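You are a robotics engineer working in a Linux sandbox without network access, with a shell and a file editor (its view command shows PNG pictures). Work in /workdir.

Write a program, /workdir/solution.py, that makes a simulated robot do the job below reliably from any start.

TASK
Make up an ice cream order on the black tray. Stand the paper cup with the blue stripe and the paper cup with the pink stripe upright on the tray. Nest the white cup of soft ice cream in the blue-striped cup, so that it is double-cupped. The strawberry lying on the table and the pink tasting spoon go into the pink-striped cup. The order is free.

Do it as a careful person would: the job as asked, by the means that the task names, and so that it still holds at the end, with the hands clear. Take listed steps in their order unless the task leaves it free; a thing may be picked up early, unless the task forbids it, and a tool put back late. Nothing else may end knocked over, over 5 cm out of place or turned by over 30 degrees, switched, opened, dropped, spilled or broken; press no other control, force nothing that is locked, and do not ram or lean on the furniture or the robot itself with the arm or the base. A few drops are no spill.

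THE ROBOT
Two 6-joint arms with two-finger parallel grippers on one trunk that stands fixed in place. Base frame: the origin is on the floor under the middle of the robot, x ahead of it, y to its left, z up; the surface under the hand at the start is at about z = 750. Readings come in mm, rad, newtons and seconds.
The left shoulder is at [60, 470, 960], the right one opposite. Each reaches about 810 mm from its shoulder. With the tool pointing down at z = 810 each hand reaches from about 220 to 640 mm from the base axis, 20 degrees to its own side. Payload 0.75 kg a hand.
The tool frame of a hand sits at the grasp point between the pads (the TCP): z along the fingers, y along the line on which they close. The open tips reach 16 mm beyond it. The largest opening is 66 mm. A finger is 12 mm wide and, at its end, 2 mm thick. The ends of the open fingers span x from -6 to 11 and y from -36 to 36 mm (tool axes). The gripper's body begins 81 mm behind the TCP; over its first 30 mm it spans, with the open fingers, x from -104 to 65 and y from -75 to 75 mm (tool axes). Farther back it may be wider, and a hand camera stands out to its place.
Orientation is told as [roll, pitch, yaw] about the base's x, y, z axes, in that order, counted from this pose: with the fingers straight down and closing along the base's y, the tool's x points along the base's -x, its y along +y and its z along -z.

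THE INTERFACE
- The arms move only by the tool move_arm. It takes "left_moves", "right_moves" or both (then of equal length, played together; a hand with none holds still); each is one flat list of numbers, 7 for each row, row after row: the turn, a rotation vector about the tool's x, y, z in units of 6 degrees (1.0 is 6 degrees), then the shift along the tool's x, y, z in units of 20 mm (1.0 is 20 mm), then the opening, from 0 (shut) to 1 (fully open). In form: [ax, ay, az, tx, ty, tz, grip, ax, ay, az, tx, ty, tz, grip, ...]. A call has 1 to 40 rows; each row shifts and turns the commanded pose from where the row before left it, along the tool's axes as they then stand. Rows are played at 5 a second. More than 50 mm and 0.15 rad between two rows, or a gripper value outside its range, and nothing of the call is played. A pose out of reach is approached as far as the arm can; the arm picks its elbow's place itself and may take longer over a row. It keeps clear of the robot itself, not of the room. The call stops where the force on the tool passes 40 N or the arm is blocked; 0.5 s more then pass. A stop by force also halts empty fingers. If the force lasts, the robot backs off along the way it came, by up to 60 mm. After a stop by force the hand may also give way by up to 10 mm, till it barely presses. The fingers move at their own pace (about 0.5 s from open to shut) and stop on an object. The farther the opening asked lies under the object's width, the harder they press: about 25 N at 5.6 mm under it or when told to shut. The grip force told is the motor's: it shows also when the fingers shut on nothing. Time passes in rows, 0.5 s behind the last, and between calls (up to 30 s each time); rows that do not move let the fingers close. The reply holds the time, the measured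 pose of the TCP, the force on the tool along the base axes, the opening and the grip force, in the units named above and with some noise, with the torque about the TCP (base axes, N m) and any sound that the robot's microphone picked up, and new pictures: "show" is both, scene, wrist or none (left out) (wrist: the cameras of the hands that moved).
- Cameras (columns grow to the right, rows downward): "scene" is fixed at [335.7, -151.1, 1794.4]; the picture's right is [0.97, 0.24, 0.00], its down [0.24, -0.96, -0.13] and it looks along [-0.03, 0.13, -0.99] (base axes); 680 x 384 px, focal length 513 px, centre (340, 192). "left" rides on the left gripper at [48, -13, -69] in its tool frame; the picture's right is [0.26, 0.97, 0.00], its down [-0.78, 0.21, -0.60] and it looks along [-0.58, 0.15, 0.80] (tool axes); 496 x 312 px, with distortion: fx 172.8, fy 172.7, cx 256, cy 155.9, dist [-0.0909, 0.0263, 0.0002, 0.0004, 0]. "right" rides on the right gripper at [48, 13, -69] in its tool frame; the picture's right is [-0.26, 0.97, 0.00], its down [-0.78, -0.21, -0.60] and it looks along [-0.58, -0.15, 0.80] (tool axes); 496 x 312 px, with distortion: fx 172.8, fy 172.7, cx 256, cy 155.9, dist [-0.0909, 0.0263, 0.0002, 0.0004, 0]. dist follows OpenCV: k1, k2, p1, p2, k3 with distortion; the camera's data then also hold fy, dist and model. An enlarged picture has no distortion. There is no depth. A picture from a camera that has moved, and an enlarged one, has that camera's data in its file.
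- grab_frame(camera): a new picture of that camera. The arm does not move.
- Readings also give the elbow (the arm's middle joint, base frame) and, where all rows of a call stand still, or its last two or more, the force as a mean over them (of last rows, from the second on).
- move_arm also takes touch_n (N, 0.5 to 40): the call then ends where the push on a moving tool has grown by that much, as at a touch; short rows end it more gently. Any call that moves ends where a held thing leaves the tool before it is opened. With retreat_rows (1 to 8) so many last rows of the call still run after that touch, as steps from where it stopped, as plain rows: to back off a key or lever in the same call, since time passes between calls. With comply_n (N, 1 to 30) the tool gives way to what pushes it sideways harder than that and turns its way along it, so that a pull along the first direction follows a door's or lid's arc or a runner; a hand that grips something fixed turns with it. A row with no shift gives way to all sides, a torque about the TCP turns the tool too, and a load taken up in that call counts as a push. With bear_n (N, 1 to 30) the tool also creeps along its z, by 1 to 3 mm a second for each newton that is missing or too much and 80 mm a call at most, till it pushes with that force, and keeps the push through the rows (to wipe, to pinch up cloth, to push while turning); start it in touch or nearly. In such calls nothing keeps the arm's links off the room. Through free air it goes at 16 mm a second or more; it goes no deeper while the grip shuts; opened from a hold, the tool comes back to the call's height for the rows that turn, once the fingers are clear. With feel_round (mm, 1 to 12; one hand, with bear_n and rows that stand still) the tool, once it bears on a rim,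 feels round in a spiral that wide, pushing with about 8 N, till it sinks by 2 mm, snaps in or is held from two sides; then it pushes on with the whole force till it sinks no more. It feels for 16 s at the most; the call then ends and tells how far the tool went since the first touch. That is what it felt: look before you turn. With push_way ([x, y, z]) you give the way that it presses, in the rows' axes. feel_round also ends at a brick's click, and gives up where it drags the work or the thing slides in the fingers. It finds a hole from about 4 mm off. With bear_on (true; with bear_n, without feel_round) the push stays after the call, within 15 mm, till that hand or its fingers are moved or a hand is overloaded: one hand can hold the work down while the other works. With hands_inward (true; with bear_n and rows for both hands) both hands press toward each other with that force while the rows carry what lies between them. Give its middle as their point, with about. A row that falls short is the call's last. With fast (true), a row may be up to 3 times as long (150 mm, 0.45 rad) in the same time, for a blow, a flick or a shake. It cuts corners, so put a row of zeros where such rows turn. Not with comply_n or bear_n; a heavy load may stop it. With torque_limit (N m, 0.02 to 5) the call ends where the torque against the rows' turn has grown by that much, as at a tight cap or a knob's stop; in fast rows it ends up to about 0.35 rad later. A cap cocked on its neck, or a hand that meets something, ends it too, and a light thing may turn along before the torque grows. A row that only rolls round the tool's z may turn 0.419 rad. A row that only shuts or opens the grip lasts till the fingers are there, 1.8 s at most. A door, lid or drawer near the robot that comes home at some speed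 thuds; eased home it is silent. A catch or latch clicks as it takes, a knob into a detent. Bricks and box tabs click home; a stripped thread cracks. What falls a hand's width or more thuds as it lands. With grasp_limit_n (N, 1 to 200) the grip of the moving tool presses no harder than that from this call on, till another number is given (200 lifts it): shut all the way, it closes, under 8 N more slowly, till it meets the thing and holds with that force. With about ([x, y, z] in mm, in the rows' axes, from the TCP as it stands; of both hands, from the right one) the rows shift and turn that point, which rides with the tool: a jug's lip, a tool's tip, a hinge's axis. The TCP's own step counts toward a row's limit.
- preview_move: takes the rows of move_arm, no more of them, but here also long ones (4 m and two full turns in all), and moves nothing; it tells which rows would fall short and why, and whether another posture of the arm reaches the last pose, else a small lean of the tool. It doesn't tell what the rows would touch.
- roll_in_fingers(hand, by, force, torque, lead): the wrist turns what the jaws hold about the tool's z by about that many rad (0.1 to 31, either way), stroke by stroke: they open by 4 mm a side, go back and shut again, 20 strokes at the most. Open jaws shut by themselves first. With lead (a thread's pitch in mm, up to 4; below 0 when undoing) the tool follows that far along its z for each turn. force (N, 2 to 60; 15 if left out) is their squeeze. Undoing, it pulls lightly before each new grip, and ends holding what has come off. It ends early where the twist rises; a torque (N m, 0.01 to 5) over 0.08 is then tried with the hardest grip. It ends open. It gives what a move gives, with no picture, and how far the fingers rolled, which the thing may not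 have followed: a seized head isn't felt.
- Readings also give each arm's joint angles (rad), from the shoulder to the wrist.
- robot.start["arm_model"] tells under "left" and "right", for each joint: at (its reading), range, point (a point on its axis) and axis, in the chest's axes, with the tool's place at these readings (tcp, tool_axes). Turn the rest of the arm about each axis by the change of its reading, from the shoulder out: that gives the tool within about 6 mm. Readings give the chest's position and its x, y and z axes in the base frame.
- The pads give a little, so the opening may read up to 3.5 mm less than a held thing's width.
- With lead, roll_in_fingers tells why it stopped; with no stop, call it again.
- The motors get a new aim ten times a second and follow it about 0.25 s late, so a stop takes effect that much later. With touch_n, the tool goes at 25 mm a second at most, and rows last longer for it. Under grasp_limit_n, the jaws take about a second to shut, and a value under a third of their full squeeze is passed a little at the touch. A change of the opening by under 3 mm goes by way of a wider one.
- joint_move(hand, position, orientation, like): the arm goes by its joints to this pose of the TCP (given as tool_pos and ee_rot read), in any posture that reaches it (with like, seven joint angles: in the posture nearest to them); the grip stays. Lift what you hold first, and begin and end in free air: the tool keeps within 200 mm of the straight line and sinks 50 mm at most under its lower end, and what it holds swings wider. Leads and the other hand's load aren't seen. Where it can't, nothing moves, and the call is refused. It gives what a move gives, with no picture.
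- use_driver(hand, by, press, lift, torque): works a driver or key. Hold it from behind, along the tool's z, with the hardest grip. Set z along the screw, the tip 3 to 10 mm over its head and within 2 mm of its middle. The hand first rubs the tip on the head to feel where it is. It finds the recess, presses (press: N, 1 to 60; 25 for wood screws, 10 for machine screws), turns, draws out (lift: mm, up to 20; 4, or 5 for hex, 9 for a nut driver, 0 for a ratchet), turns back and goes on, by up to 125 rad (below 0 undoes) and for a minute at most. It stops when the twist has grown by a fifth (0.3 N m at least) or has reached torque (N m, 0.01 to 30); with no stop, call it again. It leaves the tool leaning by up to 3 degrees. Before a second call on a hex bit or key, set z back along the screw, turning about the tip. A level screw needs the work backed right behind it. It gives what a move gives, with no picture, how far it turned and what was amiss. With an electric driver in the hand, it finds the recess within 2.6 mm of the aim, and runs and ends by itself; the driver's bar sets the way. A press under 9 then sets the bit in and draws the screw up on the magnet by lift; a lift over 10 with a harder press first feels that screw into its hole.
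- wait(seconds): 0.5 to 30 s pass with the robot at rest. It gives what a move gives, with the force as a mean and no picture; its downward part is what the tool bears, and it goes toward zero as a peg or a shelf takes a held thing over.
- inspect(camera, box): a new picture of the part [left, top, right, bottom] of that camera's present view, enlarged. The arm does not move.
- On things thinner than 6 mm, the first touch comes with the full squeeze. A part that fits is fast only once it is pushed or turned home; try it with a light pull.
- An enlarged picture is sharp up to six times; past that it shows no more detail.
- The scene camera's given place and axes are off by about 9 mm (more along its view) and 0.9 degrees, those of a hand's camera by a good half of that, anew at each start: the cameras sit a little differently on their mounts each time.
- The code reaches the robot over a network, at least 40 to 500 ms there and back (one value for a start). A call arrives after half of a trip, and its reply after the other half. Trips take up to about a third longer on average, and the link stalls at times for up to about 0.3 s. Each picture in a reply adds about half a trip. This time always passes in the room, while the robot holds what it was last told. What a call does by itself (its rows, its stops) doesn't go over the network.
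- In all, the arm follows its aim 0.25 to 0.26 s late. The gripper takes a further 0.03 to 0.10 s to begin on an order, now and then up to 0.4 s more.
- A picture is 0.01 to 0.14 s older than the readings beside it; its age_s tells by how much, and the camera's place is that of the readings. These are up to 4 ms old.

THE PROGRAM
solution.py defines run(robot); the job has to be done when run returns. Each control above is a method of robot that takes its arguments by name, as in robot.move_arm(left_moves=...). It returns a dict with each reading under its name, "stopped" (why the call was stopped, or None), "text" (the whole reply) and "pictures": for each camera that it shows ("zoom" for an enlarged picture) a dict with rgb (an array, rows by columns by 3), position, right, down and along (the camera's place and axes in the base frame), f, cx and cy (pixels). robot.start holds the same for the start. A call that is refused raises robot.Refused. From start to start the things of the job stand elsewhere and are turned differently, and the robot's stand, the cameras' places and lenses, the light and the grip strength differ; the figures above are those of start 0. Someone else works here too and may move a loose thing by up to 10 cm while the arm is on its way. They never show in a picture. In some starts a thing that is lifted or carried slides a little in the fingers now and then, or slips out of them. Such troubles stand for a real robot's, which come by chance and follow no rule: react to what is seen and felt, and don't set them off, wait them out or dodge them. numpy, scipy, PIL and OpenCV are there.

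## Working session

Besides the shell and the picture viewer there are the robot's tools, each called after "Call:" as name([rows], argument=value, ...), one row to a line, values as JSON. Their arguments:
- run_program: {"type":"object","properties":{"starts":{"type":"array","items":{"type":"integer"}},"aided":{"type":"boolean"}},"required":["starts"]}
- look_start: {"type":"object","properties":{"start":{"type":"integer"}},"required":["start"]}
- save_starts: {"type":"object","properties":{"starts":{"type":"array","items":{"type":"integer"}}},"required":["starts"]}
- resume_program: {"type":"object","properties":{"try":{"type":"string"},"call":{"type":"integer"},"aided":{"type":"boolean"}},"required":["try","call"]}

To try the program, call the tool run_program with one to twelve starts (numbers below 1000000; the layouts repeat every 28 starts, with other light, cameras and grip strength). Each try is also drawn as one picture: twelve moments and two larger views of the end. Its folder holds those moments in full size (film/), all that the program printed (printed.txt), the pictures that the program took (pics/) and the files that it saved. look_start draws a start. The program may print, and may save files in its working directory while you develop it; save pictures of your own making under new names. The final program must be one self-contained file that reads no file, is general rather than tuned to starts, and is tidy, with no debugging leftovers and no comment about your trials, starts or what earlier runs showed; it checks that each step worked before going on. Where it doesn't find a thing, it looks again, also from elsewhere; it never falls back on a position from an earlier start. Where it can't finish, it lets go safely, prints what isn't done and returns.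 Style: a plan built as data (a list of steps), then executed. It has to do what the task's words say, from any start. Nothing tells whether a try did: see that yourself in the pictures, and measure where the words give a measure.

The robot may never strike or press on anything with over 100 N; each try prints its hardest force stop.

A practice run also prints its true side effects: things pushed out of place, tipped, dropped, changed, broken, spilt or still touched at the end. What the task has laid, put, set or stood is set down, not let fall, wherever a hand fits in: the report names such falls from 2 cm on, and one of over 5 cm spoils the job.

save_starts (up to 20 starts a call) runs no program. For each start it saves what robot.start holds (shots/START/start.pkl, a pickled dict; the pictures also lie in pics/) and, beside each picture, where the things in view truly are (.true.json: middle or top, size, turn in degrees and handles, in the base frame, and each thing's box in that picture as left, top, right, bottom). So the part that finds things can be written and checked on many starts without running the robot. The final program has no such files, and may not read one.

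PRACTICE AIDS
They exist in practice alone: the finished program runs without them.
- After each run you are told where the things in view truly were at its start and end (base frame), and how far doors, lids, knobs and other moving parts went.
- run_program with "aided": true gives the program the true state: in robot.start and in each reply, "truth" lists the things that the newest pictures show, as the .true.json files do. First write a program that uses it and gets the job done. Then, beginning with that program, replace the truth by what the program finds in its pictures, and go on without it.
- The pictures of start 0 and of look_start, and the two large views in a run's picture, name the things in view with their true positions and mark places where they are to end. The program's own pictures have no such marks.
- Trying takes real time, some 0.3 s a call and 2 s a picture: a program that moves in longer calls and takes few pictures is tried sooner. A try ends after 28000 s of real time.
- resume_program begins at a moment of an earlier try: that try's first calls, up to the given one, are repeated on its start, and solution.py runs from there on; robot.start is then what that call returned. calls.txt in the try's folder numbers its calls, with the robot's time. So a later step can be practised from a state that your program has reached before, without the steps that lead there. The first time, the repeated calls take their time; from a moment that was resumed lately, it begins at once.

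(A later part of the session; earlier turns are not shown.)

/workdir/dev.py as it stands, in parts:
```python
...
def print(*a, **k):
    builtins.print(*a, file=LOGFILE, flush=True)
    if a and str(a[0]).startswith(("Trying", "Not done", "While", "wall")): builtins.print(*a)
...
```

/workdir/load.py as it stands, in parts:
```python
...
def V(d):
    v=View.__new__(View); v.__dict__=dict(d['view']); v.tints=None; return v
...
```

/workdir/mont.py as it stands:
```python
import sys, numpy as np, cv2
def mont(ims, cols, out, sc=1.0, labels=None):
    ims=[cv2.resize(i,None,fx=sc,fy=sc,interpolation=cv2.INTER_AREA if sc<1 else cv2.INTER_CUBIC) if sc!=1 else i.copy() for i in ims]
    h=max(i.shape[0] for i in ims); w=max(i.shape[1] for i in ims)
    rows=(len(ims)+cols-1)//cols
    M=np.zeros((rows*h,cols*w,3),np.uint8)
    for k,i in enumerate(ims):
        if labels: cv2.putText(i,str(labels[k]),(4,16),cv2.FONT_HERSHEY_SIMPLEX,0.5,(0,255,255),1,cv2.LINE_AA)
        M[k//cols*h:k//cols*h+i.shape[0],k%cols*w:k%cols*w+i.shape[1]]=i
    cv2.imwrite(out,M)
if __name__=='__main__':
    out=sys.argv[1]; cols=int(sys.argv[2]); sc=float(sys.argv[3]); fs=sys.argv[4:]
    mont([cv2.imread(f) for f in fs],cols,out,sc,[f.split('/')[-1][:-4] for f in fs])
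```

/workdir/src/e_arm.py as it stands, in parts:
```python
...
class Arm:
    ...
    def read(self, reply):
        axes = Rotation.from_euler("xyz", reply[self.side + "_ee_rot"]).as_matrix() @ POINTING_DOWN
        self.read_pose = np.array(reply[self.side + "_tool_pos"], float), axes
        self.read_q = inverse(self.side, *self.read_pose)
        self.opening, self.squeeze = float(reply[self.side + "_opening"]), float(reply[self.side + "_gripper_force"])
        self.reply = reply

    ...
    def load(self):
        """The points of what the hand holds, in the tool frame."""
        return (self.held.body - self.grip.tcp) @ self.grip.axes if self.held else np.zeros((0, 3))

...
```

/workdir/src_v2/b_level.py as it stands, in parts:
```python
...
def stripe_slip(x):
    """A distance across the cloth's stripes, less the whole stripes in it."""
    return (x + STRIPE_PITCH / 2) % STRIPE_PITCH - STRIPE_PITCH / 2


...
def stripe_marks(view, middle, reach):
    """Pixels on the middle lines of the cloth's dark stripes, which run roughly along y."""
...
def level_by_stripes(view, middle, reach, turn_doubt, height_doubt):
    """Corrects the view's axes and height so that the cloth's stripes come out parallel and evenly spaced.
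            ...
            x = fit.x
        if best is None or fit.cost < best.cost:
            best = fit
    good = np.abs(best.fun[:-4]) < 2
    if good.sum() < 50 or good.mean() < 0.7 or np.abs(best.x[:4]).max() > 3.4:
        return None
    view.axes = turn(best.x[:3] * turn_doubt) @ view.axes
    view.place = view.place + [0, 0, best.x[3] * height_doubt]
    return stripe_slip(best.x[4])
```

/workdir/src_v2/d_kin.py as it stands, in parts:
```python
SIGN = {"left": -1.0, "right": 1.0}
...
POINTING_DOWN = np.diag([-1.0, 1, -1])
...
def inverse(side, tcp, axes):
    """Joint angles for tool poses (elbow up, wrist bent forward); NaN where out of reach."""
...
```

```bash
cd /workdir && ls runs | tail -8; grep -n "STEP" runs/023*152*/log.txt; sed -n '/STEP .* white cup/,$p' runs/023*152*/log.txt | cut -c1-230
```

```text
020_start153
020_start154
021_start152
022_start146
023_start1
023_start143
023_start152
023_start17
15:STEP right spoon -> pink cup [ 0.  0. 26.] (call 11, t 34.7)
60:STEP left strawberry -> pink cup [ 0.  0. 26.] (call 54, t 140.5)
80:STEP left pink cup -> tray [-72.  26.   0.] (call 79, t 194.1)
98:STEP right blue cup -> tray [ 36. -26.   0.] (call 107, t 239.8)
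115:STEP right white cup -> blue cup [ 0.  0. 26.] (call 130, t 291.1)
STEP right white cup -> blue cup [ 0.  0. 26.] (call 130, t 291.1)
    c132 fingers 66: opening 65.6 squeeze 0.1 tcp [ 498.2 -172.5  902.6] tilt 15 stretch 507
  [43 c134] right look at tcp [ 368.5 -275.5  899. ] corr [-0.3  0.3 -0.5]
      white cup: found [0.61] [ 388.1 -324.1  750. ] in table  moved 4.3 err [ -4.9 -13.1]
  [44 c136] right look at tcp [ 368.5 -269.4  808.7] corr [-0.1  0.7 -0.6]
      in place white cup: True (array([-3.9,  1.7,  2.4]), 0.73) [ -4.9 -13.1]
    c139 fingers 57: opening 61.8 squeeze 10.6 tcp [ 385.1 -315.8  809.9] tilt 55 stretch 424
  [45 c141] holds white cup: True s0.32 d[ 3.3 -0.3  3.8] r[-0.  1.] refit [-4.7 -0.  -4.1] turn 1 op 61.8 sq 10.9 tcp [ 383.3 -315.8  843.2] model-true [ -3.1 -16.6   2.4] tilt 1 vs 2
  [46 c142] scene, offset -8.945980374914232
  [47 c146] right look at tcp [ 367.8 -260.5  987.1] corr [-0.5 -1.1 -1.4] | held white cup model-true [-3.3 -7.8  4.6] tilt 1 op 61.8 sq 11.1
      blue cup: found [0.75] [509.  -88.3 754. ] in tray  moved 12.2 err [4.  0.7]
  [48 c150] holds white cup: True s0.48 d[-1.1 -0.5 -0.6] r[-1.  0.] refit [0. 0. 0.] turn 0 op 61.8 sq 11.1 tcp [ 507.5 -101.3  896.8] model-true [-3.6 -7.6  6.3] tilt 0 vs 0
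  [49 c151] right look at tcp [ 508.2 -101.3  897.4] corr [ 0.7 -0.   0.6] | held white cup model-true [-3.9 -7.7  5.9] tilt 1 op 61.8 sq 11.1
      in place blue cup: False (array([-4.3, -3.7,  0.2]), 0.43) [4.  0.7]
  [50 c153] right look at tcp [ 430.1 -176.4  879.6] NOT LEVELLED | held white cup model-true [-4.4 -7.4  6.1] tilt 0 op 61.8 sq 10.5
      blue cup: NOT FOUND [0.47, 0.2, 0.15] true [505.0, -89.0, 790.0] tilt 0 z [754.0, 825.0]
  [51 c155] right look at tcp [ 422.9 -198.5  890.8] NOT LEVELLED | held white cup model-true [-4.8 -7.6  6.2] tilt 0 op 61.8 sq 11.0
      blue cup: found [0.49] [507.9 -86.7 754. ] in tray  moved 2.0 err [2.9 2.3]
  [52 c157] holds white cup: True s0.48 d[-2.3  0.3  0.4] r[0. 2.] refit [0. 0. 0.] turn 0 op 61.3 sq 9.5 tcp [ 505.8 -100.1  898.9] model-true [-3.3 -8.5  6.4] tilt 2 vs 0
  [53 c158] right look at tcp [505.7 -99.8 897.5] corr [-0.1  0.3 -1.4] | held white cup model-true [-3.4 -8.1  5. ] tilt 2 op 61.3 sq 9.8
      in place blue cup: False (array([-2.5, -5.6,  0.5]), 0.45) [2.9 2.3]
    c162 fingers 66: opening 65.9 squeeze 0.0 tcp [ 508.2 -100.   840.9] tilt 57 stretch 500
  [54 c165] right look at tcp [ 523.8 -222.7  936.2] corr [-0.1 -0.3  0.5]
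      white cup: found [0.72] [508.3 -63.7 780. ] in blue cup  moved 23.6 err [-2.7  3.3] true [511.0, -67.0, 833.0] tilt 0 z [779.0, 887.0]
SURVEY (call 165)
  [55 c167] scene, offset -8.945980374914232
      tray: found 0.92 [466.2 -77.  754. ] in None  err [-5.8 -8. ] yaw err -179
      white cup: found [0.82, 0.17] [505.6 -74.2 754. ] in tray  err [-5.4 -7.2]
      spoon: NOT FOUND [] true [390.0, -57.0, 804.0] tilt 114 z [754.0, 855.0]
      strawberry: NOT FOUND [] true [401.0, -44.0, 779.0] tilt 61 z [751.0, 807.0]
  [56 c169] left look at tcp [270.5 300.9 960.4] corr [ 0.4  0.9 -0.8]
  [57 c172] right look at tcp [ 268.4 -301.4  961.1] corr [-0.2 -0.  -0.5]
  [58 c174] right look at tcp [ 240.3 -157.1  925.9] corr [-0.5  0.1 -0.8]
      cup: found [0.83] [395.4 -65.1 754. ] in tray pink moved 6.3 err [ -6.6 -14.1]
  [59 c176] right look at tcp [ 325.9 -184.6  889.7] corr [-0.5  0.7 -0.1]
      white cup: found [1.01] [507.6 -78.8 780. ] in blue cup  moved 26.5 err [ -3.4 -11.8] true [511.0, -67.0, 833.0] tilt 0 z [779.0, 887.0]
      spoon: found ([], 282) [395.4 -65.1 754. ] in pink cup  true [390.0, -57.0, 804.0] tilt 114 z [754.0, 855.0]
      strawberry: found ([], 465) [395.4 -65.1 754. ] in pink cup  true [401.0, -44.0, 779.0] tilt 61 z [751.0, 807.0]
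   missing [] left [] others [array([500.1, 529.9])] shift [array([-6.7, -8.9, -0.2]), array([ -1.9, -16.3,   0.1])]
wall 705 calls 178
```

```bash
cd /workdir && cat hf.py; cat show.py; cat lg2.py; cat load.py; cat mock2.py
```

```text
from load import *
def fingers_only(v,d):
    hidden=np.zeros_like(v.usable)
    for body in finger_points(d['opening']): hidden|=v.silhouette((body-d['mount'][0])@d['mount'][1])
    v.usable=1-cv2.dilate(hidden,np.ones((7,7),np.uint8))
ims=[];names=[]
for run in sorted(glob.glob('runs/'+sys.argv[1]+'*')):
    D=pickle.load(open(run+'/views.pkl','rb')); g0=None; prev=None
    for d in D:
        if not (d.get('held') and sys.argv[2] in d['held']): g0=None; continue
        if 'snap' not in d['name'] and len(sys.argv)<4: continue
        v=V(d); fingers_only(v,d); g=Grip(*d['grip']); tcp,axes=d['pose']; v.place,v.axes=tcp+axes@d['mount'][0],axes@d['mount'][1]
        att=axes@g.axes.T; foot=tcp-att@g.tcp; t0=time.time(); white='white' in d['held']
        f,a,s=fit_held_cup(v,foot,att,g.tcp+g.axes@TIPS,'full' if white else 'empty')
        T=[t for t in d['truth'] if d['held'].split()[0] in t['name'] and 'cup' in t['name']]
        h=54 if white else 35.5; tips=(tcp+axes@TIPS-f)@a
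        print(run[-3:],d['name'][:9],f'{s:.2f}','foot d',(f-foot)@att,'rot',np.degrees(Rotation.from_matrix(att.T@a).as_rotvec()[:2]),'tips',tips,'tilt %.0f'%np.degrees(np.arccos(a[2,2])),*([T[0]['tilt'],'err0',foot+h*att[:,2]-T[0]['centre'],'err',f+h*a[:,2]-T[0]['centre']] if T else []))
        im=cv2.cvtColor(v.rgb,cv2.COLOR_RGB2BGR); draw(v,im,cup_outline(v,f[None],40,'full' if white else 'empty',a[None]),1); ims.append(im); names.append(run[-3:]+' '+d['name'])
mont(ims[:24],4,'t.png',0.8,names)
from load import *
run=sys.argv[1]; D=pickle.load(open(glob.glob(f'runs/{run}*/views.pkl')[0],'rb'))
sc=float(sys.argv[2]); cols=int(sys.argv[3])
ims=[cv2.cvtColor(np.where(D[int(k)]['view']['usable'][...,None]>0,D[int(k)]['view']['rgb'],D[int(k)]['view']['rgb']//2+np.uint8([0,0,60])),cv2.COLOR_RGB2BGR) for k in sys.argv[4:]]
mont(ims,cols,'t.png',sc,[D[int(k)]['name'] for k in sys.argv[4:]])
import pickle,sys,glob,numpy as np
L=pickle.load(open(sorted(glob.glob(f'runs/*{sys.argv[1]}/log.pkl'))[-1],'rb'))
for k in range(int(sys.argv[2]),int(sys.argv[3])+1):
    n,a,r=L[k-1]
    side='left' if 'left_moves' in a or a.get('hand')=='left' else 'right'
    if side+'_tool_pos' not in r: continue
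    rows=np.reshape(a.get(side+'_moves',[]),(-1,7))
    print(k,n[:5],len(rows),'ord',rows[-1:,6].round(3)*66,a.get('grasp_limit_n',''),'t',r.get('clock'),r[side+'_tool_pos'],'op',r[side+'_opening'],'sq',r[side+'_gripper_force'],(r.get('stopped') or '')[:18])
import glob,pickle,json,sys,time
for f in sorted(glob.glob('/workdir/src/[a-y]_*.py')): exec(compile(open(f).read(),f,'exec'))
from mont import mont
np.set_printoptions(precision=1, suppress=True, linewidth=200)
def V(d):
    v=View.__new__(View); v.__dict__=dict(d['view']); v.tints=None; return v
def draw(v,im,lines,sc,col=(0,0,255)):
    for c,p in lines:
        for uv in v.pixels(c):
            for q in uv: cv2.circle(im,tuple(((q+.5)*sc*16-8).round().astype(int)),16,col,-1,cv2.LINE_AA,4)
# dry run of the worker with perfect perception and an ideal arm
from mock import *
class Fake(Arm):
    def jump(s,tcp,axes): s.read_q=s.joints(tcp,axes); s.command=1
    def follow(s,path,learn=True):
        s.read_q=path[-1]; LOG['rows']+=len(path)
        tcp,axes=forward(s.side,path)
        if s.held:
            low=carried(s.load(),tcp,axes)[...,2].min(-1)-TABLE
            LOG['h'].append(int(low.max())); LOG['rows_held']+=len(path)
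        LOG['stretch']=max(LOG['stretch'],int(stretch(path).max()))
    def settle(s,*a): pass
    def fingers(s,width,rows=3,**k):
        s.width=min(width,66); s.opening=s.width if not k else {'spoon':8,'strawberry':31,'white cup':62}.get(LOG['thing'].name,3); s.squeeze=5*bool(k); return True
    def open_to(s,w): s.fingers(w)
    def pinch_up(s,*a): pass
    def holds(s): return True
    def look(s,o): LOG['looks']+=1; return None
for c in (Cup,IceCream,Loose,Spoon,Tray): c.sight=lambda *a:True
Worker.scene=lambda s:None; Worker.in_place=lambda *a:True
_v=vantage
def vantage2(world,arm,thing,tcp,axes,slant,d):
    p=_v(world,arm,thing,tcp,axes,slant,d)
    if p is None: LOG['v'].append('NONE'); return p
    cam=p.tcp+p.axes@arm.mount[0]-thing.marks().mean(0)
    LOG['v'].append(f"{thing.name[:3]} d{np.linalg.norm(cam):.0f} s{np.degrees(np.arccos(cam[2]/np.linalg.norm(cam))):.0f} m{np.linalg.norm(p.tcp-tcp):.0f} a{np.degrees(angle_between(p.axes,axes)):.0f} v{share_shown(arm,thing.marks(),p.tcp[None],p.axes)[0]:.2f}")
    return p
import load
load.vantage=vantage2
for i in map(int,sys.argv[1:]):
    w=true_world(layout(i)); r=Rb(i); W=Worker(r); W.arms={s:Fake(r,s) for s in SIGN}; W.world=w; W.take_turn(None)
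    plan=build_plan(w,W.arms,jobs_left(w))
    for st in plan:
        LOG=dict(rows=0,rows_held=0,h=[],v=[],looks=0,stretch=0,thing=w[st.thing]); t=time.time()
        try: W.carry_out(st)
        except Trouble as e: print('   TROUBLE',e); W.arms[st.side].held=None
        print(i,st.side[0],st.thing[:5],f'{time.time()-t:.1f}s',LOG['rows'],LOG['rows_held'],LOG['h'],LOG['stretch'],' | '.join(LOG['v']),flush=True)
```

```bash
cd /workdir && for r in runs/02*; do echo "== $r"; sed -n '/STEP .* white cup/,/SURVEY/p' $r/log.txt | grep "white cup\|blue cup\|fingers 57" | grep -v STEP | sed 's/look at tcp/L/; s/held white cup//; s/ refit.*op / op /' | cut -c1-150; done 2>/dev/null | head -230
```

```text
== runs/020_start142
== runs/020_start143
== runs/020_start144
== runs/020_start146
== runs/020_start147
== runs/020_start148
== runs/020_start149
== runs/020_start150
== runs/020_start151
== runs/020_start152
== runs/020_start153
== runs/020_start154
== runs/021_start152
== runs/022_start146
== runs/023_start1
      white cup: found [0.41] [ 348.6 -238.1  750. ] in table  moved 3.5 err [-2.4  2.9]
      in place white cup: True (array([-1. , -0.2,  1.6]), 0.83) [-2.4  2.9]
    c44 fingers 57: opening 62.7 squeeze 10.7 tcp [ 347.6 -228.7  811.7] tilt 55 stretch 477
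  [14 c46] holds white cup: True s0.44 d[ 1.9  0.5 -0.3] r[1. 1.] op 62.7 sq 11.2 tcp [ 345.8 -229.8  845.7] model-true [-3.7  4.4  1.1] tilt 0 vs 0
  [16 c49] right L [ 458.5 -219.4  924.9] corr [-0.5 -0.1 -0.4] |  model-true [-4.7  3.1  1.2] tilt 1 op 62.7 sq 11.0
      blue cup: found [0.79] [631.1 -74.2 754. ] in tray  moved 5.2 err [-0.9  5.8]
  [17 c53] holds white cup: True s0.58 d[ 1.6  0.7 -0.2] r[1. 1.] op 62.7 sq 11.1 tcp [621.5 -76.5 898.3] model-true [-5.2  0.6  0.7] tilt 0 vs 1
  [18 c54] right L [621.  -76.1 899.2] corr [-0.5  0.3  0.9] |  model-true [-4.7  0.8  0.6] tilt 0 op 62.7 sq 11.0
      in place blue cup: False (array([-3.1, -4.6,  0.8]), 0.69) [-0.9  5.8]
  [19 c56] right L [457.5   8.5 964.3] corr [-0.  -0.3 -0.7] |  model-true [-4.1  1.5  2.7] tilt 0 op 62.7 sq 11.0
      blue cup: found [0.75] [631.5 -78.  754. ] in tray  moved 3.8 err [-0.5  2. ]
  [20 c60] holds white cup: True s0.62 d[ 1.2  0.7 -0.6] r[0. 2.] op 62.7 sq 10.9 tcp [622.3 -82.  897.4] model-true [-5.4  1.  -0.3] tilt 0 vs 0
  [21 c61] right L [622.6 -82.3 898.5] corr [ 0.3 -0.2  1.2] |  model-true [-5.   0.8 -0. ] tilt 0 op 62.7 sq 10.5
      in place blue cup: True (array([-3.3, -0.9,  1. ]), 0.69) [-0.5  2. ]
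      white cup: found [1.06] [632.7 -78.3 780. ] in blue cup  moved 2.0 err [-3.3  3.7] true [636.0, -82.0, 834.0] tilt 0 z [780.0, 888.0]
== runs/023_start143
      white cup: found [0.61] [ 232.1 -347.6  750. ] in table  moved 3.9 err [-3.9 11.4]
      in place white cup: True (array([ 1.1, -1.4,  1.4]), 0.94) [-3.9 11.4]
    c127 fingers 57: opening 62.2 squeeze 9.6 tcp [ 238.5 -355.1  809.8] tilt 55 stretch 290
  [41 c129] holds white cup: True s0.58 d[1.3 0.2 1.6] r[0. 0.] op 62.2 sq 9.7 tcp [ 238.5 -355.6  845.7] model-true [-3.2 11.2 -1. ] tilt 0 vs 1
  [43 c132] right L [ 329.5 -223.6  880.6] corr [-1.  -1.1 -1.1] |  model-true [-3.2 11.1 -1.1] tilt 1 op 61.9 sq 10.3
      blue cup: found [0.8] [ 423.8 -148.5  754. ] in tray  moved 1.4 err [-3.2 11.5]
  [44 c134] holds white cup: True s0.41 d[ 0.7 -0.3  3. ] r[-0. -1.] op 61.9 sq 9.5 tcp [ 423.3 -158.4  898. ] model-true [-2.6 11.1  2.5] tilt 1 vs 1
  [45 c137] holds white cup: True s0.51 d[-0.7  0.6 -0.4] r[2. 0.] op 61.9 sq 9.6 tcp [ 423.2 -157.2  898.3] model-true [-2.8 11.2  1.6] tilt 2 vs 0
  [46 c138] right L [ 423.9 -157.6  899.2] corr [ 0.7 -0.4  0.8] |  model-true [-3.1 10.8  1.4] tilt 2 op 61.9 sq 9.7
      in place blue cup: True (array([ 0.2, -1.2,  0.8]), 0.88) [-3.2 11.5]
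      white cup: found [0.87] [ 421.6 -154.2  780. ] in blue cup  moved 7.7 err [-3.4 10.8] true [425.0, -165.0, 833.0] tilt 0 z [779.0, 887.0]
== runs/023_start152
      white cup: found [0.61] [ 388.1 -324.1  750. ] in table  moved 4.3 err [ -4.9 -13.1]
      in place white cup: True (array([-3.9,  1.7,  2.4]), 0.73) [ -4.9 -13.1]
    c139 fingers 57: opening 61.8 squeeze 10.6 tcp [ 385.1 -315.8  809.9] tilt 55 stretch 424
  [45 c141] holds white cup: True s0.32 d[ 3.3 -0.3  3.8] r[-0.  1.] op 61.8 sq 10.9 tcp [ 383.3 -315.8  843.2] model-true [ -3.1 -16.6   2.4] tilt 1 
  [47 c146] right L [ 367.8 -260.5  987.1] corr [-0.5 -1.1 -1.4] |  model-true [-3.3 -7.8  4.6] tilt 1 op 61.8 sq 11.1
      blue cup: found [0.75] [509.  -88.3 754. ] in tray  moved 12.2 err [4.  0.7]
  [48 c150] holds white cup: True s0.48 d[-1.1 -0.5 -0.6] r[-1.  0.] op 61.8 sq 11.1 tcp [ 507.5 -101.3  896.8] model-true [-3.6 -7.6  6.3] tilt 0 vs 
  [49 c151] right L [ 508.2 -101.3  897.4] corr [ 0.7 -0.   0.6] |  model-true [-3.9 -7.7  5.9] tilt 1 op 61.8 sq 11.1
      in place blue cup: False (array([-4.3, -3.7,  0.2]), 0.43) [4.  0.7]
  [50 c153] right L [ 430.1 -176.4  879.6] NOT LEVELLED |  model-true [-4.4 -7.4  6.1] tilt 0 op 61.8 sq 10.5
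      blue cup: NOT FOUND [0.47, 0.2, 0.15] true [505.0, -89.0, 790.0] tilt 0 z [754.0, 825.0]
  [51 c155] right L [ 422.9 -198.5  890.8] NOT LEVELLED |  model-true [-4.8 -7.6  6.2] tilt 0 op 61.8 sq 11.0
      blue cup: found [0.49] [507.9 -86.7 754. ] in tray  moved 2.0 err [2.9 2.3]
  [52 c157] holds white cup: True s0.48 d[-2.3  0.3  0.4] r[0. 2.] op 61.3 sq 9.5 tcp [ 505.8 -100.1  898.9] model-true [-3.3 -8.5  6.4] tilt 2 vs 0
  [53 c158] right L [505.7 -99.8 897.5] corr [-0.1  0.3 -1.4] |  model-true [-3.4 -8.1  5. ] tilt 2 op 61.3 sq 9.8
      in place blue cup: False (array([-2.5, -5.6,  0.5]), 0.45) [2.9 2.3]
      white cup: found [0.72] [508.3 -63.7 780. ] in blue cup  moved 23.6 err [-2.7  3.3] true [511.0, -67.0, 833.0] tilt 0 z [779.0, 887.0]
== runs/023_start17
      white cup: found [0.62] [384.3 -80.7 750. ] in table  moved 1.5 err [ 3.3 -2.7]
      in place white cup: True (array([-1.4,  1.4,  2.4]), 0.93) [ 3.3 -2.7]
    c135 fingers 57: opening 62.7 squeeze 9.2 tcp [376.6 -77.2 810. ] tilt 55 stretch 507
  [40 c137] holds white cup: True s0.58 d[-1.5 -0.2  2.3] r[-0.  2.] op 62.5 sq 10.4 tcp [375.5 -77.2 842.7] model-true [ 3.1 -2.8  0. ] tilt 1 vs 1
  [42 c140] right L [441.1  17.  966.5] corr [-1.1  0.4 -0.5] |  model-true [ 4.4 -1.  -0.2] tilt 1 op 62.5 sq 9.7
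      blue cup: found [0.55] [634.7 -74.1 754. ] in tray  moved 4.3 err [ 4.7 -1.1]
  [43 c143] holds white cup: True s0.45 d[-1.5 -1.   2.4] r[-1.  3.] op 62.5 sq 9.5 tcp [628.  -78.3 898.3] model-true [ 3.4 -1.3 -1.3] tilt 1 vs 0
  [44 c144] right L [628.  -78.5 899.3] corr [ 0.  -0.2  1.1] |  model-true [ 3.4 -1.5 -1.2] tilt 1 op 62.5 sq 9.3
      in place blue cup: False (array([ 3.3, -0.5, -0.6]), 0.15) [ 4.7 -1.1]
  [45 c146] right L [445.3  18.1 964.5] corr [-1.   0.1 -0.6] |  model-true [ 3.6 -0.9 -0.1] tilt 1 op 62.5 sq 9.3
      blue cup: found [0.6] [635.  -74.3 754. ] in tray  moved 0.3 err [ 5.  -1.3]
  [46 c149] holds white cup: True s0.46 d[-1.   0.   1.8] r[0. 1.] op 62.5 sq 9.6 tcp [627.9 -77.8 898.1] model-true [ 3.3 -0.8 -1.5] tilt 1 vs 0
  [47 c150] right L [627.7 -77.3 899.2] corr [-0.2  0.5  1.1] |  model-true [ 3.2 -1.3 -1.3] tilt 1 op 62.5 sq 9.9
      in place blue cup: False (array([ 3.4,  1.1, -0.7]), 0.13) [ 5.  -1.3]
      white cup: found [1.02] [632.3 -74.4 780. ] in blue cup  moved 3.0 err [ 2.3 -0.4] true [630.0, -74.0, 833.0] tilt 0 z [778.0, 887.0]
```

```bash
cd /workdir && for r in runs/020*; do echo "== $r"; sed -n '/STEP .* white cup/,/SURVEY/p' $r/printed.txt | grep "held white cup\|blue cup\|white cup: found.*in table" | grep -v STEP | sed 's/look at tcp/L/; s/held white cup//; s/ refit.*op / op /; s/ op .*//; s/corr.*|//; s/in tray//; s/in table//' | cut -c1-120; done 2>/dev/null | head -130
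```

```text
== runs/020_start142
      white cup: found [0.37] [ 375.1 -137.5  750. ]   moved 1.9 err [  2.1 -14.5]
      white cup: found [0.44, 0.4, 0.39] [ 660.9 -395.6  750. ]   moved 132.5 err [ 102.9 -142.6] true [558.0, -253.0, 8
      white cup: found [0.42, 0.32] [ 626.3 -474.6  750. ]   moved 86.3 err [  37.3 -146.6] true [589.0, -328.0, 881.0] 
      white cup: found [0.44, 0.31] [ 576.5 -534.6  750. ]   moved 78.0 err [  -5.5 -115.6] true [582.0, -419.0, 885.0] 
      white cup: found [0.41, 0.38, 0.34] [ 476.5 -650.   750. ]   moved 152.7 err [ -93.5 -223. ] true [570.0, -427.0, 
== runs/020_start143
      white cup: found [0.64] [ 233.7 -349.2  750. ]   moved 2.5 err [-2.3  9.8]
  [62 c187] right L [ 341.1 -330.2  881.4] NOT LEVELLED |  model-true [-1.5  5.6  0.8] tilt 1
      blue cup: found [0.8] [ 435.8 -256.9  754. ]   moved 2.6 err [-2.2  9.1]
  [63 c189] right L [ 434.5 -267.7  897.7]   model-true [-2.5  5.1  0.1] tilt 0
      in place blue cup: True (array([-0.7, -1.7,  0.9]), 0.85) [-2.2  9.1]
      white cup: found [0.98] [ 435.7 -255.4  780. ] in blue cup  moved 2.1 err [-2.3  6.6] true [438.0, -262.0, 834.0] 
== runs/020_start144
      white cup: found [0.57] [ 235.2 -301.   750. ]   moved 2.2 err [-1.8 -4. ]
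  [53 c176] right L [ 341.3 -235.   879. ] NOT LEVELLED |  model-true [-2.4 -5.2 -0.5] tilt 1
      blue cup: found [0.79] [ 443.1 -148.3  754. ]   moved 3.2 err [-0.9 -3.3]
  [54 c178] right L [ 439.7 -158.2  897.5]   model-true [-2.4 -5.4 -0.1] tilt 0
      in place blue cup: True (array([-1.5, -1.5, -0.8]), 0.47) [-0.9 -3.3]
      white cup: found [0.96] [ 443.6 -149.5  780. ] in blue cup  moved 2.0 err [-2.4 -5.5] true [446.0, -144.0, 836.0] 
== runs/020_start146
      white cup: found [0.41] [ 373.6 -245.5  750. ]   moved 2.1 err [ 5.6 -4.5]
  [41 c134] right L [391.3 -20.6 854.2] NOT LEVELLED |  model-true [ 5.2 -5.7  0.6] tilt 1
      blue cup: found [0.79] [490.9  -0.7 754. ]   moved 0.2 err [ 4.9 -5.7]
  [42 c136] right L [488.3  -9.7 897.9]   model-true [ 4.8 -4.9  0.4] tilt 0
      in place blue cup: True (array([0.5, 1.2, 1.3]), 0.83) [ 4.9 -5.7]
      white cup: found [1.01] [490.2  -2.5 780. ] in blue cup  moved 2.4 err [ 5.2 -4.5] true [485.0, 2.0, 833.0] tilt 0
== runs/020_start147
      white cup: found [0.42] [ 385.9 -111.9  750. ]   moved 0.8 err [1.9 4.1]
  [74 c280] right L [ 434.4 -128.1  873.9] NOT LEVELLED |  model-true [0.9 0.7 0.3] tilt 0
      blue cup: found [0.79] [ 560.7 -122.3  754. ]   moved 0.5 err [2.7 4.7]
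  [75 c284] right L [ 555.6 -130.8  898.3]   model-true [1.  0.9 0.7] tilt 0
      in place blue cup: True (array([ 0.5,  0.5, -1.6]), 0.86) [2.7 4.7]
      white cup: found [0.97] [ 561.4 -120.3  780. ] in blue cup  moved 2.6 err [2.4 4.7] true [559.0, -125.0, 836.0] ti
== runs/020_start148
      white cup: found [0.34] [ 296.7 -254.2  750. ]   moved 1.2 err [ 1.7 -5.2]
  [51 c159] right L [ 415.3 -157.6  875.6]   model-true [ 2.7 -6.8  1. ] tilt 1
      blue cup: found [0.81] [ 553.1 -147.4  754. ]   moved 0.3 err [ 2.1 -6.4]
  [52 c163] right L [ 548.7 -155.6  898.4]   model-true [ 2.2 -5.9  0.8] tilt 1
      in place blue cup: True (array([0.4, 0.5, 1.3]), 0.87) [ 2.1 -6.4]
      white cup: found [1.03] [ 552.4 -146.6  780. ] in blue cup  moved 1.8 err [ 1.4 -6.6] true [551.0, -140.0, 833.0] 
== runs/020_start149
      white cup: found [0.33] [ 314.6 -342.   750. ]   moved 96.1 err [6.6 6. ]
  [61 c205] right L [460.3 -80.4 878.1] NOT LEVELLED |  model-true [7.4 3.  2.5] tilt 0
      blue cup: found [0.82] [579.8 -63.8 754. ]   moved 3.5 err [8.8 6.2]
  [62 c209] right L [573.8 -73.5 896.1]   model-true [5.8 2.9 0.5] tilt 1
      in place blue cup: True (array([-2.6, -2.6,  0.5]), 0.83) [8.8 6.2]
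      white cup: found [1.05, 0.25] [581.8 -61.2 780. ] in blue cup  moved 3.6 err [6.8 5.8] true [575.0, -67.0, 833.0] 
== runs/020_start150
      white cup: found [0.5] [ 356.7 -350.9  750. ]   moved 1.4 err [-4.3 -2.9]
  [51 c181] right L [484.8 -91.2 870.9]   model-true [-4.7 -3.5  0.3] tilt 1
      blue cup: found [0.76] [ 605.2 -117.6  754. ]   moved 0.4 err [-2.8 -2.6]
  [52 c185] right L [ 600.3 -126.3  897.3]   model-true [-5.2 -3.6  0.7] tilt 0
      in place blue cup: True (array([-1.9, -0.5,  0.2]), 0.81) [-2.8 -2.6]
      white cup: found [1.06] [ 605.4 -116.   780. ] in blue cup  moved 2.2 err [-3.6 -3. ] true [609.0, -113.0, 834.0] 
== runs/020_start151
      white cup: found [0.31] [ 398.7 -223.   750. ]   moved 4.7 err [ 1.7 -3. ]
  [45 c141] right L [ 432.9 -112.5  860.8]   model-true [ 1.8 -5.6  7.2] tilt 1
      blue cup: NOT FOUND [0.28, 0.22] true [519.0, -93.0, 790.0] tilt 0 z [754.0, 825.0]
  [46 c143] right L [ 391.8 -148.3  875.4]   model-true [ 1.7 -4.4 -1.2] tilt 1
      blue cup: found [0.76] [519.8 -95.8 754. ]   moved 1.9 err [ 0.8 -2.8]
  [47 c147] right L [ 515.2 -103.9  897.3]   model-true [ 0.2 -4.6 -0.2] tilt 0
      in place blue cup: True (array([0.9, 0. , 1.1]), 0.83) [ 0.8 -2.8]
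      white cup: found [1.01] [520.3 -95.  780. ] in blue cup  moved 1.7 err [ 1.3 -3. ] true [519.0, -92.0, 834.0] tilt
== runs/020_start152
      white cup: found [0.43] [ 387.6 -315.6  750. ]   moved 2.8 err [-5.4 -4.6]
  [71 c242] right L [ 461.9 -158.2  881.6]   model-true [ 4.5 -5.5  5. ] tilt 2
      blue cup: found [0.58] [540.9 -61.1 754. ]   moved 15.3 err [5.9 6.9]
  [72 c246] right L [529.7 -72.5 890.4]   model-true [-5.8 -7.7 -6.2] tilt 5
      in place blue cup: False (array([ 2.8,  1.1, -0.4]), 0.28) [5.9 6.9]
  [73 c248] right L [ 386.8 -156.8  964.9]   model-true [-4.8 -8.  -7.7] tilt 5
      blue cup: found [0.78] [530.3 -74.5 754. ]   moved 17.1 err [-4.7 -6.5]
  [74 c252] right L [528.2 -84.9 895.6]   model-true [ -4.9  -8.  -10. ] tilt 8
      in place blue cup: True (array([-0.2,  0.3, -0.1]), 0.83) [-4.7 -6.5]
== runs/020_start153
      white cup: found [0.5] [ 304.  -270.2  750. ]   moved 0.8 err [-8.   1.8]
  [64 c228] right L [ 375.5 -177.2  892.5] NOT LEVELLED |  model-true [-7.5  1.2 -0.2] tilt 0
      blue cup: found [0.76] [ 530.8 -139.5  754. ]   moved 2.2 err [-4.2  2.5]
  [65 c232] right L [ 525.7 -146.7  899.7]   model-true [-7.9  0.1 -0.8] tilt 0
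      in place blue cup: True (array([-3.4, -1.7, -0.3]), 0.78) [-4.2  2.5]
      white cup: found [1.02] [ 532.4 -139.   780. ] in blue cup  moved 2.3 err [-6.6  2. ] true [539.0, -141.0, 834.0] 
== runs/020_start154
      white cup: found [0.44] [ 307.5 -208.6  750. ]   moved 3.4 err [2.5 0.4]
  [46 c150] right L [383.6 -74.8 873.4] NOT LEVELLED |  model-true [ 3.7 -1.8  0.8] tilt 0
      blue cup: found [0.8] [501.1 -27.9 754. ]   moved 0.7 err [ 3.1 -0.9]
  [47 c154] right L [495.9 -35.4 897.7]   model-true [ 1.9 -1.9  1.2] tilt 0
      in place blue cup: True (array([-0. , -0. ,  1.3]), 0.53) [ 3.1 -0.9]
      white cup: found [1.04] [500.4 -26.2 780. ] in blue cup  moved 2.3 err [ 2.4 -1.2] true [498.0, -25.0, 833.0] tilt
```

```bash
cd /workdir && cat > lv.py <<'E'
from load import *
run=glob.glob('runs/'+sys.argv[1]+'*')[0]; side=sys.argv[2]
D=pickle.load(open(run+'/views.pkl','rb')); off=None
for d in D:
    if d['name'].endswith('scene') and off is None:
        v=V(d); off=level_by_stripes(v,np.array([500.0,0]),np.array([350,600]),0.015,10)
    if not d['name'].endswith(side): continue
    v=V(d); a0,p0=v.axes.copy(),v.place.copy(); n=len(stripe_marks(v,v.place[:2],400))
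    out=[]
    for doubt in ((0.02,3),(0.05,10)):
        v=V(d); s=level_by_stripes(v,v.place[:2],400,*doubt)
        out.append('--' if s is None else f"rot {np.degrees(Rotation.from_matrix(v.axes@a0.T).as_rotvec())} dz {v.place[2]-p0[2]:.1f} dx {stripe_slip(off-s):.1f}")
    q=inverse(side,*d['pose'])
    print(d['name'][:8],n,'q',q.round(1),*out,d['held'] or '',sep=' | ')
E
python3 lv.py 023_start152 right
```

```text
4 c11 ri | 535 | q | [ 0.7 -0.2  2.2  0.1  1.2  0.1] | rot [-0.  0. -0.] dz 0.1 dx 1.0 | rot [-0.  0. -0.] dz 0.1 dx 1.0 | 
5 c15 ri | 238 | q | [ 1.1  0.6  1.5 -0.   1.   0.6] | rot [0.2 0.  0. ] dz 0.1 dx 1.2 | rot [0.2 0.  0. ] dz 0.1 dx 1.2 | 
6 c17 ri | 265 | q | [ 1.1  0.6  1.5 -0.   1.   0.6] | rot [ 0.1 -0.   0. ] dz -0.2 dx 1.1 | rot [ 0.1 -0.   0. ] dz -0.2 dx 1.1 | 
9 c30 ri | 243 | q | [ 1.1  0.6  1.3 -0.2  0.8  0.3] | rot [ 0.1 -0.  -0. ] dz -0.1 dx 2.7 | rot [ 0.1 -0.  -0. ] dz -0.1 dx 2.7 | spoon
11 c33 r | 99 | q | [ 1.1  0.7  1.3  1.7  0.5 -1.9] | rot [-0.  -0.   0.1] dz 0.1 dx 1.5 | rot [-0.  -0.   0.1] dz 0.2 dx 1.5 | spoon
12 c35 r | 183 | q | [ 1.3  0.5  1.3  0.2  0.7 -0.4] | rot [ 0.2 -0.1 -0.1] dz 0.4 dx 2.3 | rot [ 0.2 -0.1 -0.2] dz 0.7 dx 2.2 | spoon
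14 c38 r | 93 | q | [ 1.1  0.7  1.3  1.7  0.5 -1.9] | rot [-0.1  0.   0.1] dz 0.2 dx 0.8 | rot [-0.1  0.   0. ] dz 0.4 dx 0.7 | spoon
20 c54 r | 531 | q | [ 0.7 -0.2  2.2  0.   1.2  0. ] | rot [-0.1  0.1  0. ] dz 0.1 dx 1.6 | rot [-0.1  0.2  0. ] dz 0.1 dx 1.6 | 
36 c112  | 191 | q | [ 0.9  0.2  2.   0.3  0.9 -0.9] | rot [0.1 0.4 0.1] dz 0.4 dx 1.7 | rot [0.2 0.4 0.1] dz 0.5 dx 1.8 | 
37 c114  | 188 | q | [ 0.9  0.2  2.1  0.4  0.8 -0.9] | rot [0.  0.4 0.3] dz 0.2 dx 1.6 | rot [0.  0.4 0.3] dz 0.3 dx 1.7 | 
42 c130  | 377 | q | [ 0.6  0.5  1.4 -0.   1.   0.5] | rot [-0.1  0.2 -0.1] dz -2.5 dx 0.2 | rot [-0.1  0.2 -0.1] dz -2.6 dx 0.2 | 
43 c134  | 362 | q | [ 0.8  0.3  1.9 -0.4  1.3  2.2] | rot [ 0.2 -0.1  0.1] dz -1.0 dx 0.6 | rot [ 0.2 -0.1  0.1] dz -1.1 dx 0.6 | 
44 c136  | 158 | q | [ 1.   0.7  1.7 -0.7  1.4  2.6] | rot [0.3 0.1 0.2] dz -1.2 dx -0.2 | rot [0.3 0.1 0.2] dz -1.2 dx -0.2 | 
47 c146  | 98 | q | [ 0.1 -0.   2.1  1.1  1.2 -2. ] | rot [-0.8  0.3  0. ] dz -1.4 dx -0.5 | rot [-0.6  0.2  0.2] dz -2.6 dx 0.3 | white cup
49 c151  | 115 | q | [ 0.4  0.7  1.4  1.2  1.  -1.8] | rot [-0.3  0.1  0.2] dz -4.5 dx 0.3 | rot [-0.3  0.1  0.2] dz -4.6 dx 0.4 | white cup
50 c153  | 61 | q | [ 0.3  0.6  1.5  1.   1.4 -2.2] | -- | rot [ 1.   0.4 -1.4] dz -11.5 dx -7.7 | white cup
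51 c155  | 54 | q | [ 0.3  0.6  1.6  1.   1.4 -2.2] | -- | -- | white cup
53 c158  | 115 | q | [ 0.4  0.7  1.4  1.2  1.  -1.8] | rot [-0.1  0.1  0.4] dz -4.9 dx 0.8 | rot [-0.   0.1  0.5] dz -5.2 dx 1.1 | white cup
54 c165  | 153 | q | [ 0.2  0.5  1.5  1.1  1.2 -1.9] | rot [-0.5  0.2 -0.1] dz -4.1 dx -1.1 | rot [-0.5  0.2 -0.1] dz -3.9 dx -1.2 | 
57 c172  | 568 | q | [ 0.7 -0.2  2.2  0.   1.2  0. ] | rot [ 0.   0.2 -0.1] dz 0.6 dx 1.7 | rot [ 0.   0.2 -0.1] dz 0.7 dx 1.8 | 
58 c174  | 459 | q | [1.  0.1 1.9 0.  1.1 0.4] | rot [ 0.2  0.2 -0. ] dz 1.6 dx 1.8 | rot [ 0.2  0.2 -0. ] dz 1.8 dx 1.9 | 
59 c176  | 486 | q | [0.8 0.2 1.8 0.  1.1 0.2] | rot [0.1 0.2 0. ] dz 0.1 dx 1.7 | rot [0.1 0.2 0. ] dz 0.1 dx 1.7 | 
```

```bash
cd /workdir && cat > cal_data.py <<'E'
from load import *
import re,inspect as I
src=open('src/b_level.py').read().replace("    return stripe_slip(best.x[4])","    global LAST; LAST=dict(jac=best.jac,good=good.sum(),n=len(good),x=best.x,rms=np.sqrt(np.mean(best.fun[:-4][good]**2)),doubt=doubt)\n    return stripe_slip(best.x[4])")
exec(src)
out={}
for run in sorted(glob.glob('runs/02[03]*')):
    D=pickle.load(open(run+'/views.pkl','rb')); L=pickle.load(open(run+'/log.pkl','rb')); off=None; S=[]
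    for d in D:
        if d['name'].endswith('scene') and off is None:
            v=V(d); off=level_by_stripes(v,np.array([500.0,0]),np.array([350,600]),0.015,10)
        side=d['name'].split()[-1]
        if side not in SIGN: continue
        r=L[int(d['name'].split()[1][1:])-1][2]
        axes=Rotation.from_euler("xyz", r[side+"_ee_rot"]).as_matrix()@POINTING_DOWN
        q=inverse(side,np.array(r[side+'_tool_pos'],float),axes)
        v=V(d); s=level_by_stripes(v,v.place[:2],400,0.02,4)
        e=dict(name=d['name'],side=side,q=q,mount=d['mount'],held=d['held'],grip=d['grip'],pose=d['pose'],truth=d['truth'],ok=s is not None)
        if s is not None: e.update(place=v.place+[stripe_slip(off-s),0,0],axes=v.axes,**LAST)
        S.append(e)
    out[run]=S; print(run,len(S),sum(e['ok'] for e in S),flush=True)
pickle.dump(out,open('cal.pkl','wb'))
E
time python3 cal_data.py
```

```text
runs/020_start142 69 66
runs/020_start143 58 56
runs/020_start144 41 40
runs/020_start146 31 30
runs/020_start147 60 58
runs/020_start148 39 39
runs/020_start149 64 63
runs/020_start150 63 63
runs/020_start151 37 37
runs/020_start152 69 69
runs/020_start153 44 43
runs/020_start154 39 38
runs/023_start1 30 30
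runs/023_start143 30 30
runs/023_start152 35 34
runs/023_start17 32 32
real	4m46.524s
user	4m41.491s
sys	0m6.096s
```

```bash
cd /workdir && cat > cal2.py <<'E'
from load import *
C=pickle.load(open('cal.pkl','rb'))
for run,S in C.items():
    for e in S:
        if e['ok']:
            cov=np.linalg.inv(e['jac'].T@e['jac']); sd=np.sqrt(np.diag(cov))*np.append(e['doubt'],1); e['sd']=sd
            if e['good']<100: print(run[-7:],e['name'],e['good'],e['n'],'rms %.2f'%e['rms'],'sd',np.degrees(sd[:3]).round(2).tolist(),sd[3:],'x',e['x'][:4],e['held'])
E
python3 cal2.py | head -70
```

```text
tart142 39 c126 left 74 82 rms 0.32 sd [0.18, 0.06, 0.2] [0.7 0.8] x [-0.  0. -0. -0.] None
tart142 56 c175 right 97 112 rms 0.59 sd [0.14, 0.11, 0.14] [0.4 0.3] x [ 0. -0.  0.  0.] None
tart142 59 c181 right 94 106 rms 0.56 sd [0.17, 0.07, 0.23] [0.3 0.4] x [-0.1  0.  -0.  -0. ] None
tart142 61 c185 right 58 68 rms 0.68 sd [0.23, 0.09, 0.45] [0.4 0.6] x [-0.1 -0.  -0.3 -0. ] None
tart143 13 c39 left 91 93 rms 0.37 sd [0.28, 0.11, 0.17] [1.4 1. ] x [-0.   0.  -0.   0.1] spoon
tart143 15 c43 left 85 90 rms 0.37 sd [0.29, 0.12, 0.18] [1.5 1. ] x [-0.1  0.   0.   0.1] spoon
tart144 50 c166 right 86 91 rms 0.62 sd [0.21, 0.2, 0.16] [0.6 0.3] x [-0.  0.  0. -0.] None
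tart146 30 c93 right 99 135 rms 0.43 sd [0.38, 0.28, 0.14] [1.5 0.6] x [-0.5  0.4  0.1 -0.3] None
tart146 31 c95 right 89 105 rms 0.47 sd [0.25, 0.2, 0.26] [0.7 0.4] x [-0.7  0.4  0.2 -0.2] None
tart147 48 c184 right 99 130 rms 0.81 sd [0.47, 0.26, 0.1] [1.  0.8] x [-0.3  0.1  0.   0. ] None
tart147 49 c188 right 67 88 rms 0.60 sd [0.42, 0.33, 0.26] [0.6 0.7] x [-0.  -0.1 -0.1 -0. ] None
tart147 64 c241 right 69 74 rms 0.48 sd [0.3, 0.21, 0.22] [0.4 0.4] x [0. 0. 0. 0.] None
tart147 75 c284 right 96 110 rms 0.39 sd [0.16, 0.14, 0.18] [1.1 0.8] x [ 0.  0.  0. -0.] white cup
tart148 51 c159 right 60 64 rms 0.25 sd [0.31, 0.12, 0.29] [1.1 1.2] x [-0.  0.  0.  0.] white cup
tart149 56 c192 right 72 78 rms 0.31 sd [0.28, 0.16, 0.18] [1.2 0.9] x [-0.  0. -0.  0.] None
tart149 64 c219 right 91 98 rms 0.38 sd [0.19, 0.13, 0.2] [1.2 1.1] x [-0.  0. -0.  0.] None
tart150 51 c181 right 77 80 rms 0.38 sd [0.21, 0.18, 0.16] [1.2 0.8] x [-0.  0. -0.  0.] white cup
tart151 14 c41 left 80 80 rms 0.35 sd [0.25, 0.1, 0.29] [1.4 1.4] x [ 0. -0. -0. -0.] spoon
tart151 16 c45 left 80 81 rms 0.31 sd [0.26, 0.09, 0.3] [1.4 1.5] x [-0. -0.  0. -0.] spoon
tart151 45 c141 right 72 89 rms 0.71 sd [0.31, 0.08, 0.27] [1.1 0.9] x [ 0.6 -1.4 -0.4  0.6] white cup
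tart151 46 c143 right 68 80 rms 0.29 sd [0.2, 0.08, 0.19] [0.7 0.6] x [ 0.  0. -0. -0.] white cup
tart152 10 c32 right 93 93 rms 0.29 sd [0.22, 0.12, 0.27] [1.3 1.3] x [-0.  0.  0. -0.] spoon
tart152 12 c36 right 82 82 rms 0.29 sd [0.23, 0.12, 0.3] [1.4 1.5] x [-0.  0.  0. -0.] spoon
tart152 49 c159 left 88 103 rms 0.50 sd [0.46, 0.31, 0.18] [1.6 1.1] x [ 0.3 -0.2  0.1  0.3] None
tart152 71 c242 right 67 81 rms 0.80 sd [0.24, 0.15, 0.27] [1.1 1.2] x [ 0.1  0.  -0.1 -0.1] white cup
tart152 73 c248 right 87 92 rms 0.20 sd [0.21, 0.13, 0.24] [1.3 1.4] x [-0.   0.  -0.   0.1] white cup
tart154 47 c154 right 91 97 rms 0.30 sd [0.19, 0.12, 0.19] [1.1 1. ] x [-0.  0. -0.  0.] white cup
_start1 19 c56 right 95 95 rms 0.31 sd [0.28, 0.21, 0.36] [1.9 1.5] x [-0.1  0.1  0.1 -0.1] white cup
tart143 11 c35 left 90 92 rms 0.24 sd [0.27, 0.11, 0.16] [1.4 0.9] x [-0.1  0.   0.  -0. ] spoon
tart143 14 c40 left 87 91 rms 0.29 sd [0.28, 0.11, 0.17] [1.4 1. ] x [-0.1 -0.  -0.  -0. ] spoon
tart143 43 c132 right 52 63 rms 0.40 sd [0.25, 0.13, 0.34] [0.8 0.7] x [ 0.   0.1 -0.2 -0.3] white cup
tart152 11 c33 right 99 99 rms 0.29 sd [0.22, 0.11, 0.27] [1.3 1.3] x [-0.  -0.   0.1  0. ] spoon
tart152 14 c38 right 93 93 rms 0.28 sd [0.22, 0.11, 0.27] [1.3 1.3] x [-0.1  0.   0.1  0.1] spoon
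tart152 47 c146 right 84 98 rms 0.28 sd [0.37, 0.16, 0.37] [2.3 1.7] x [-0.6  0.2  0.1 -0.5] white cup
tart152 50 c153 right 57 61 rms 0.63 sd [0.32, 0.21, 0.47] [1.5 1.2] x [ 0.7  0.3 -1.  -2.7] white cup
start17 11 c34 left 71 72 rms 0.46 sd [0.3, 0.38, 0.17] [1.7 1.2] x [ 0.1  0.  -0.1 -0.1] spoon
start17 14 c39 left 69 71 rms 0.45 sd [0.3, 0.39, 0.18] [1.6 1.3] x [ 0.1  0.  -0.  -0.1] spoon
start17 42 c140 right 84 86 rms 0.45 sd [0.32, 0.23, 0.41] [1.9 1.5] x [-0.   0.1 -0.  -0.1] white cup
start17 45 c146 right 80 82 rms 0.37 sd [0.3, 0.22, 0.38] [1.9 1.5] x [-0.   0.1  0.  -0. ] white cup
```

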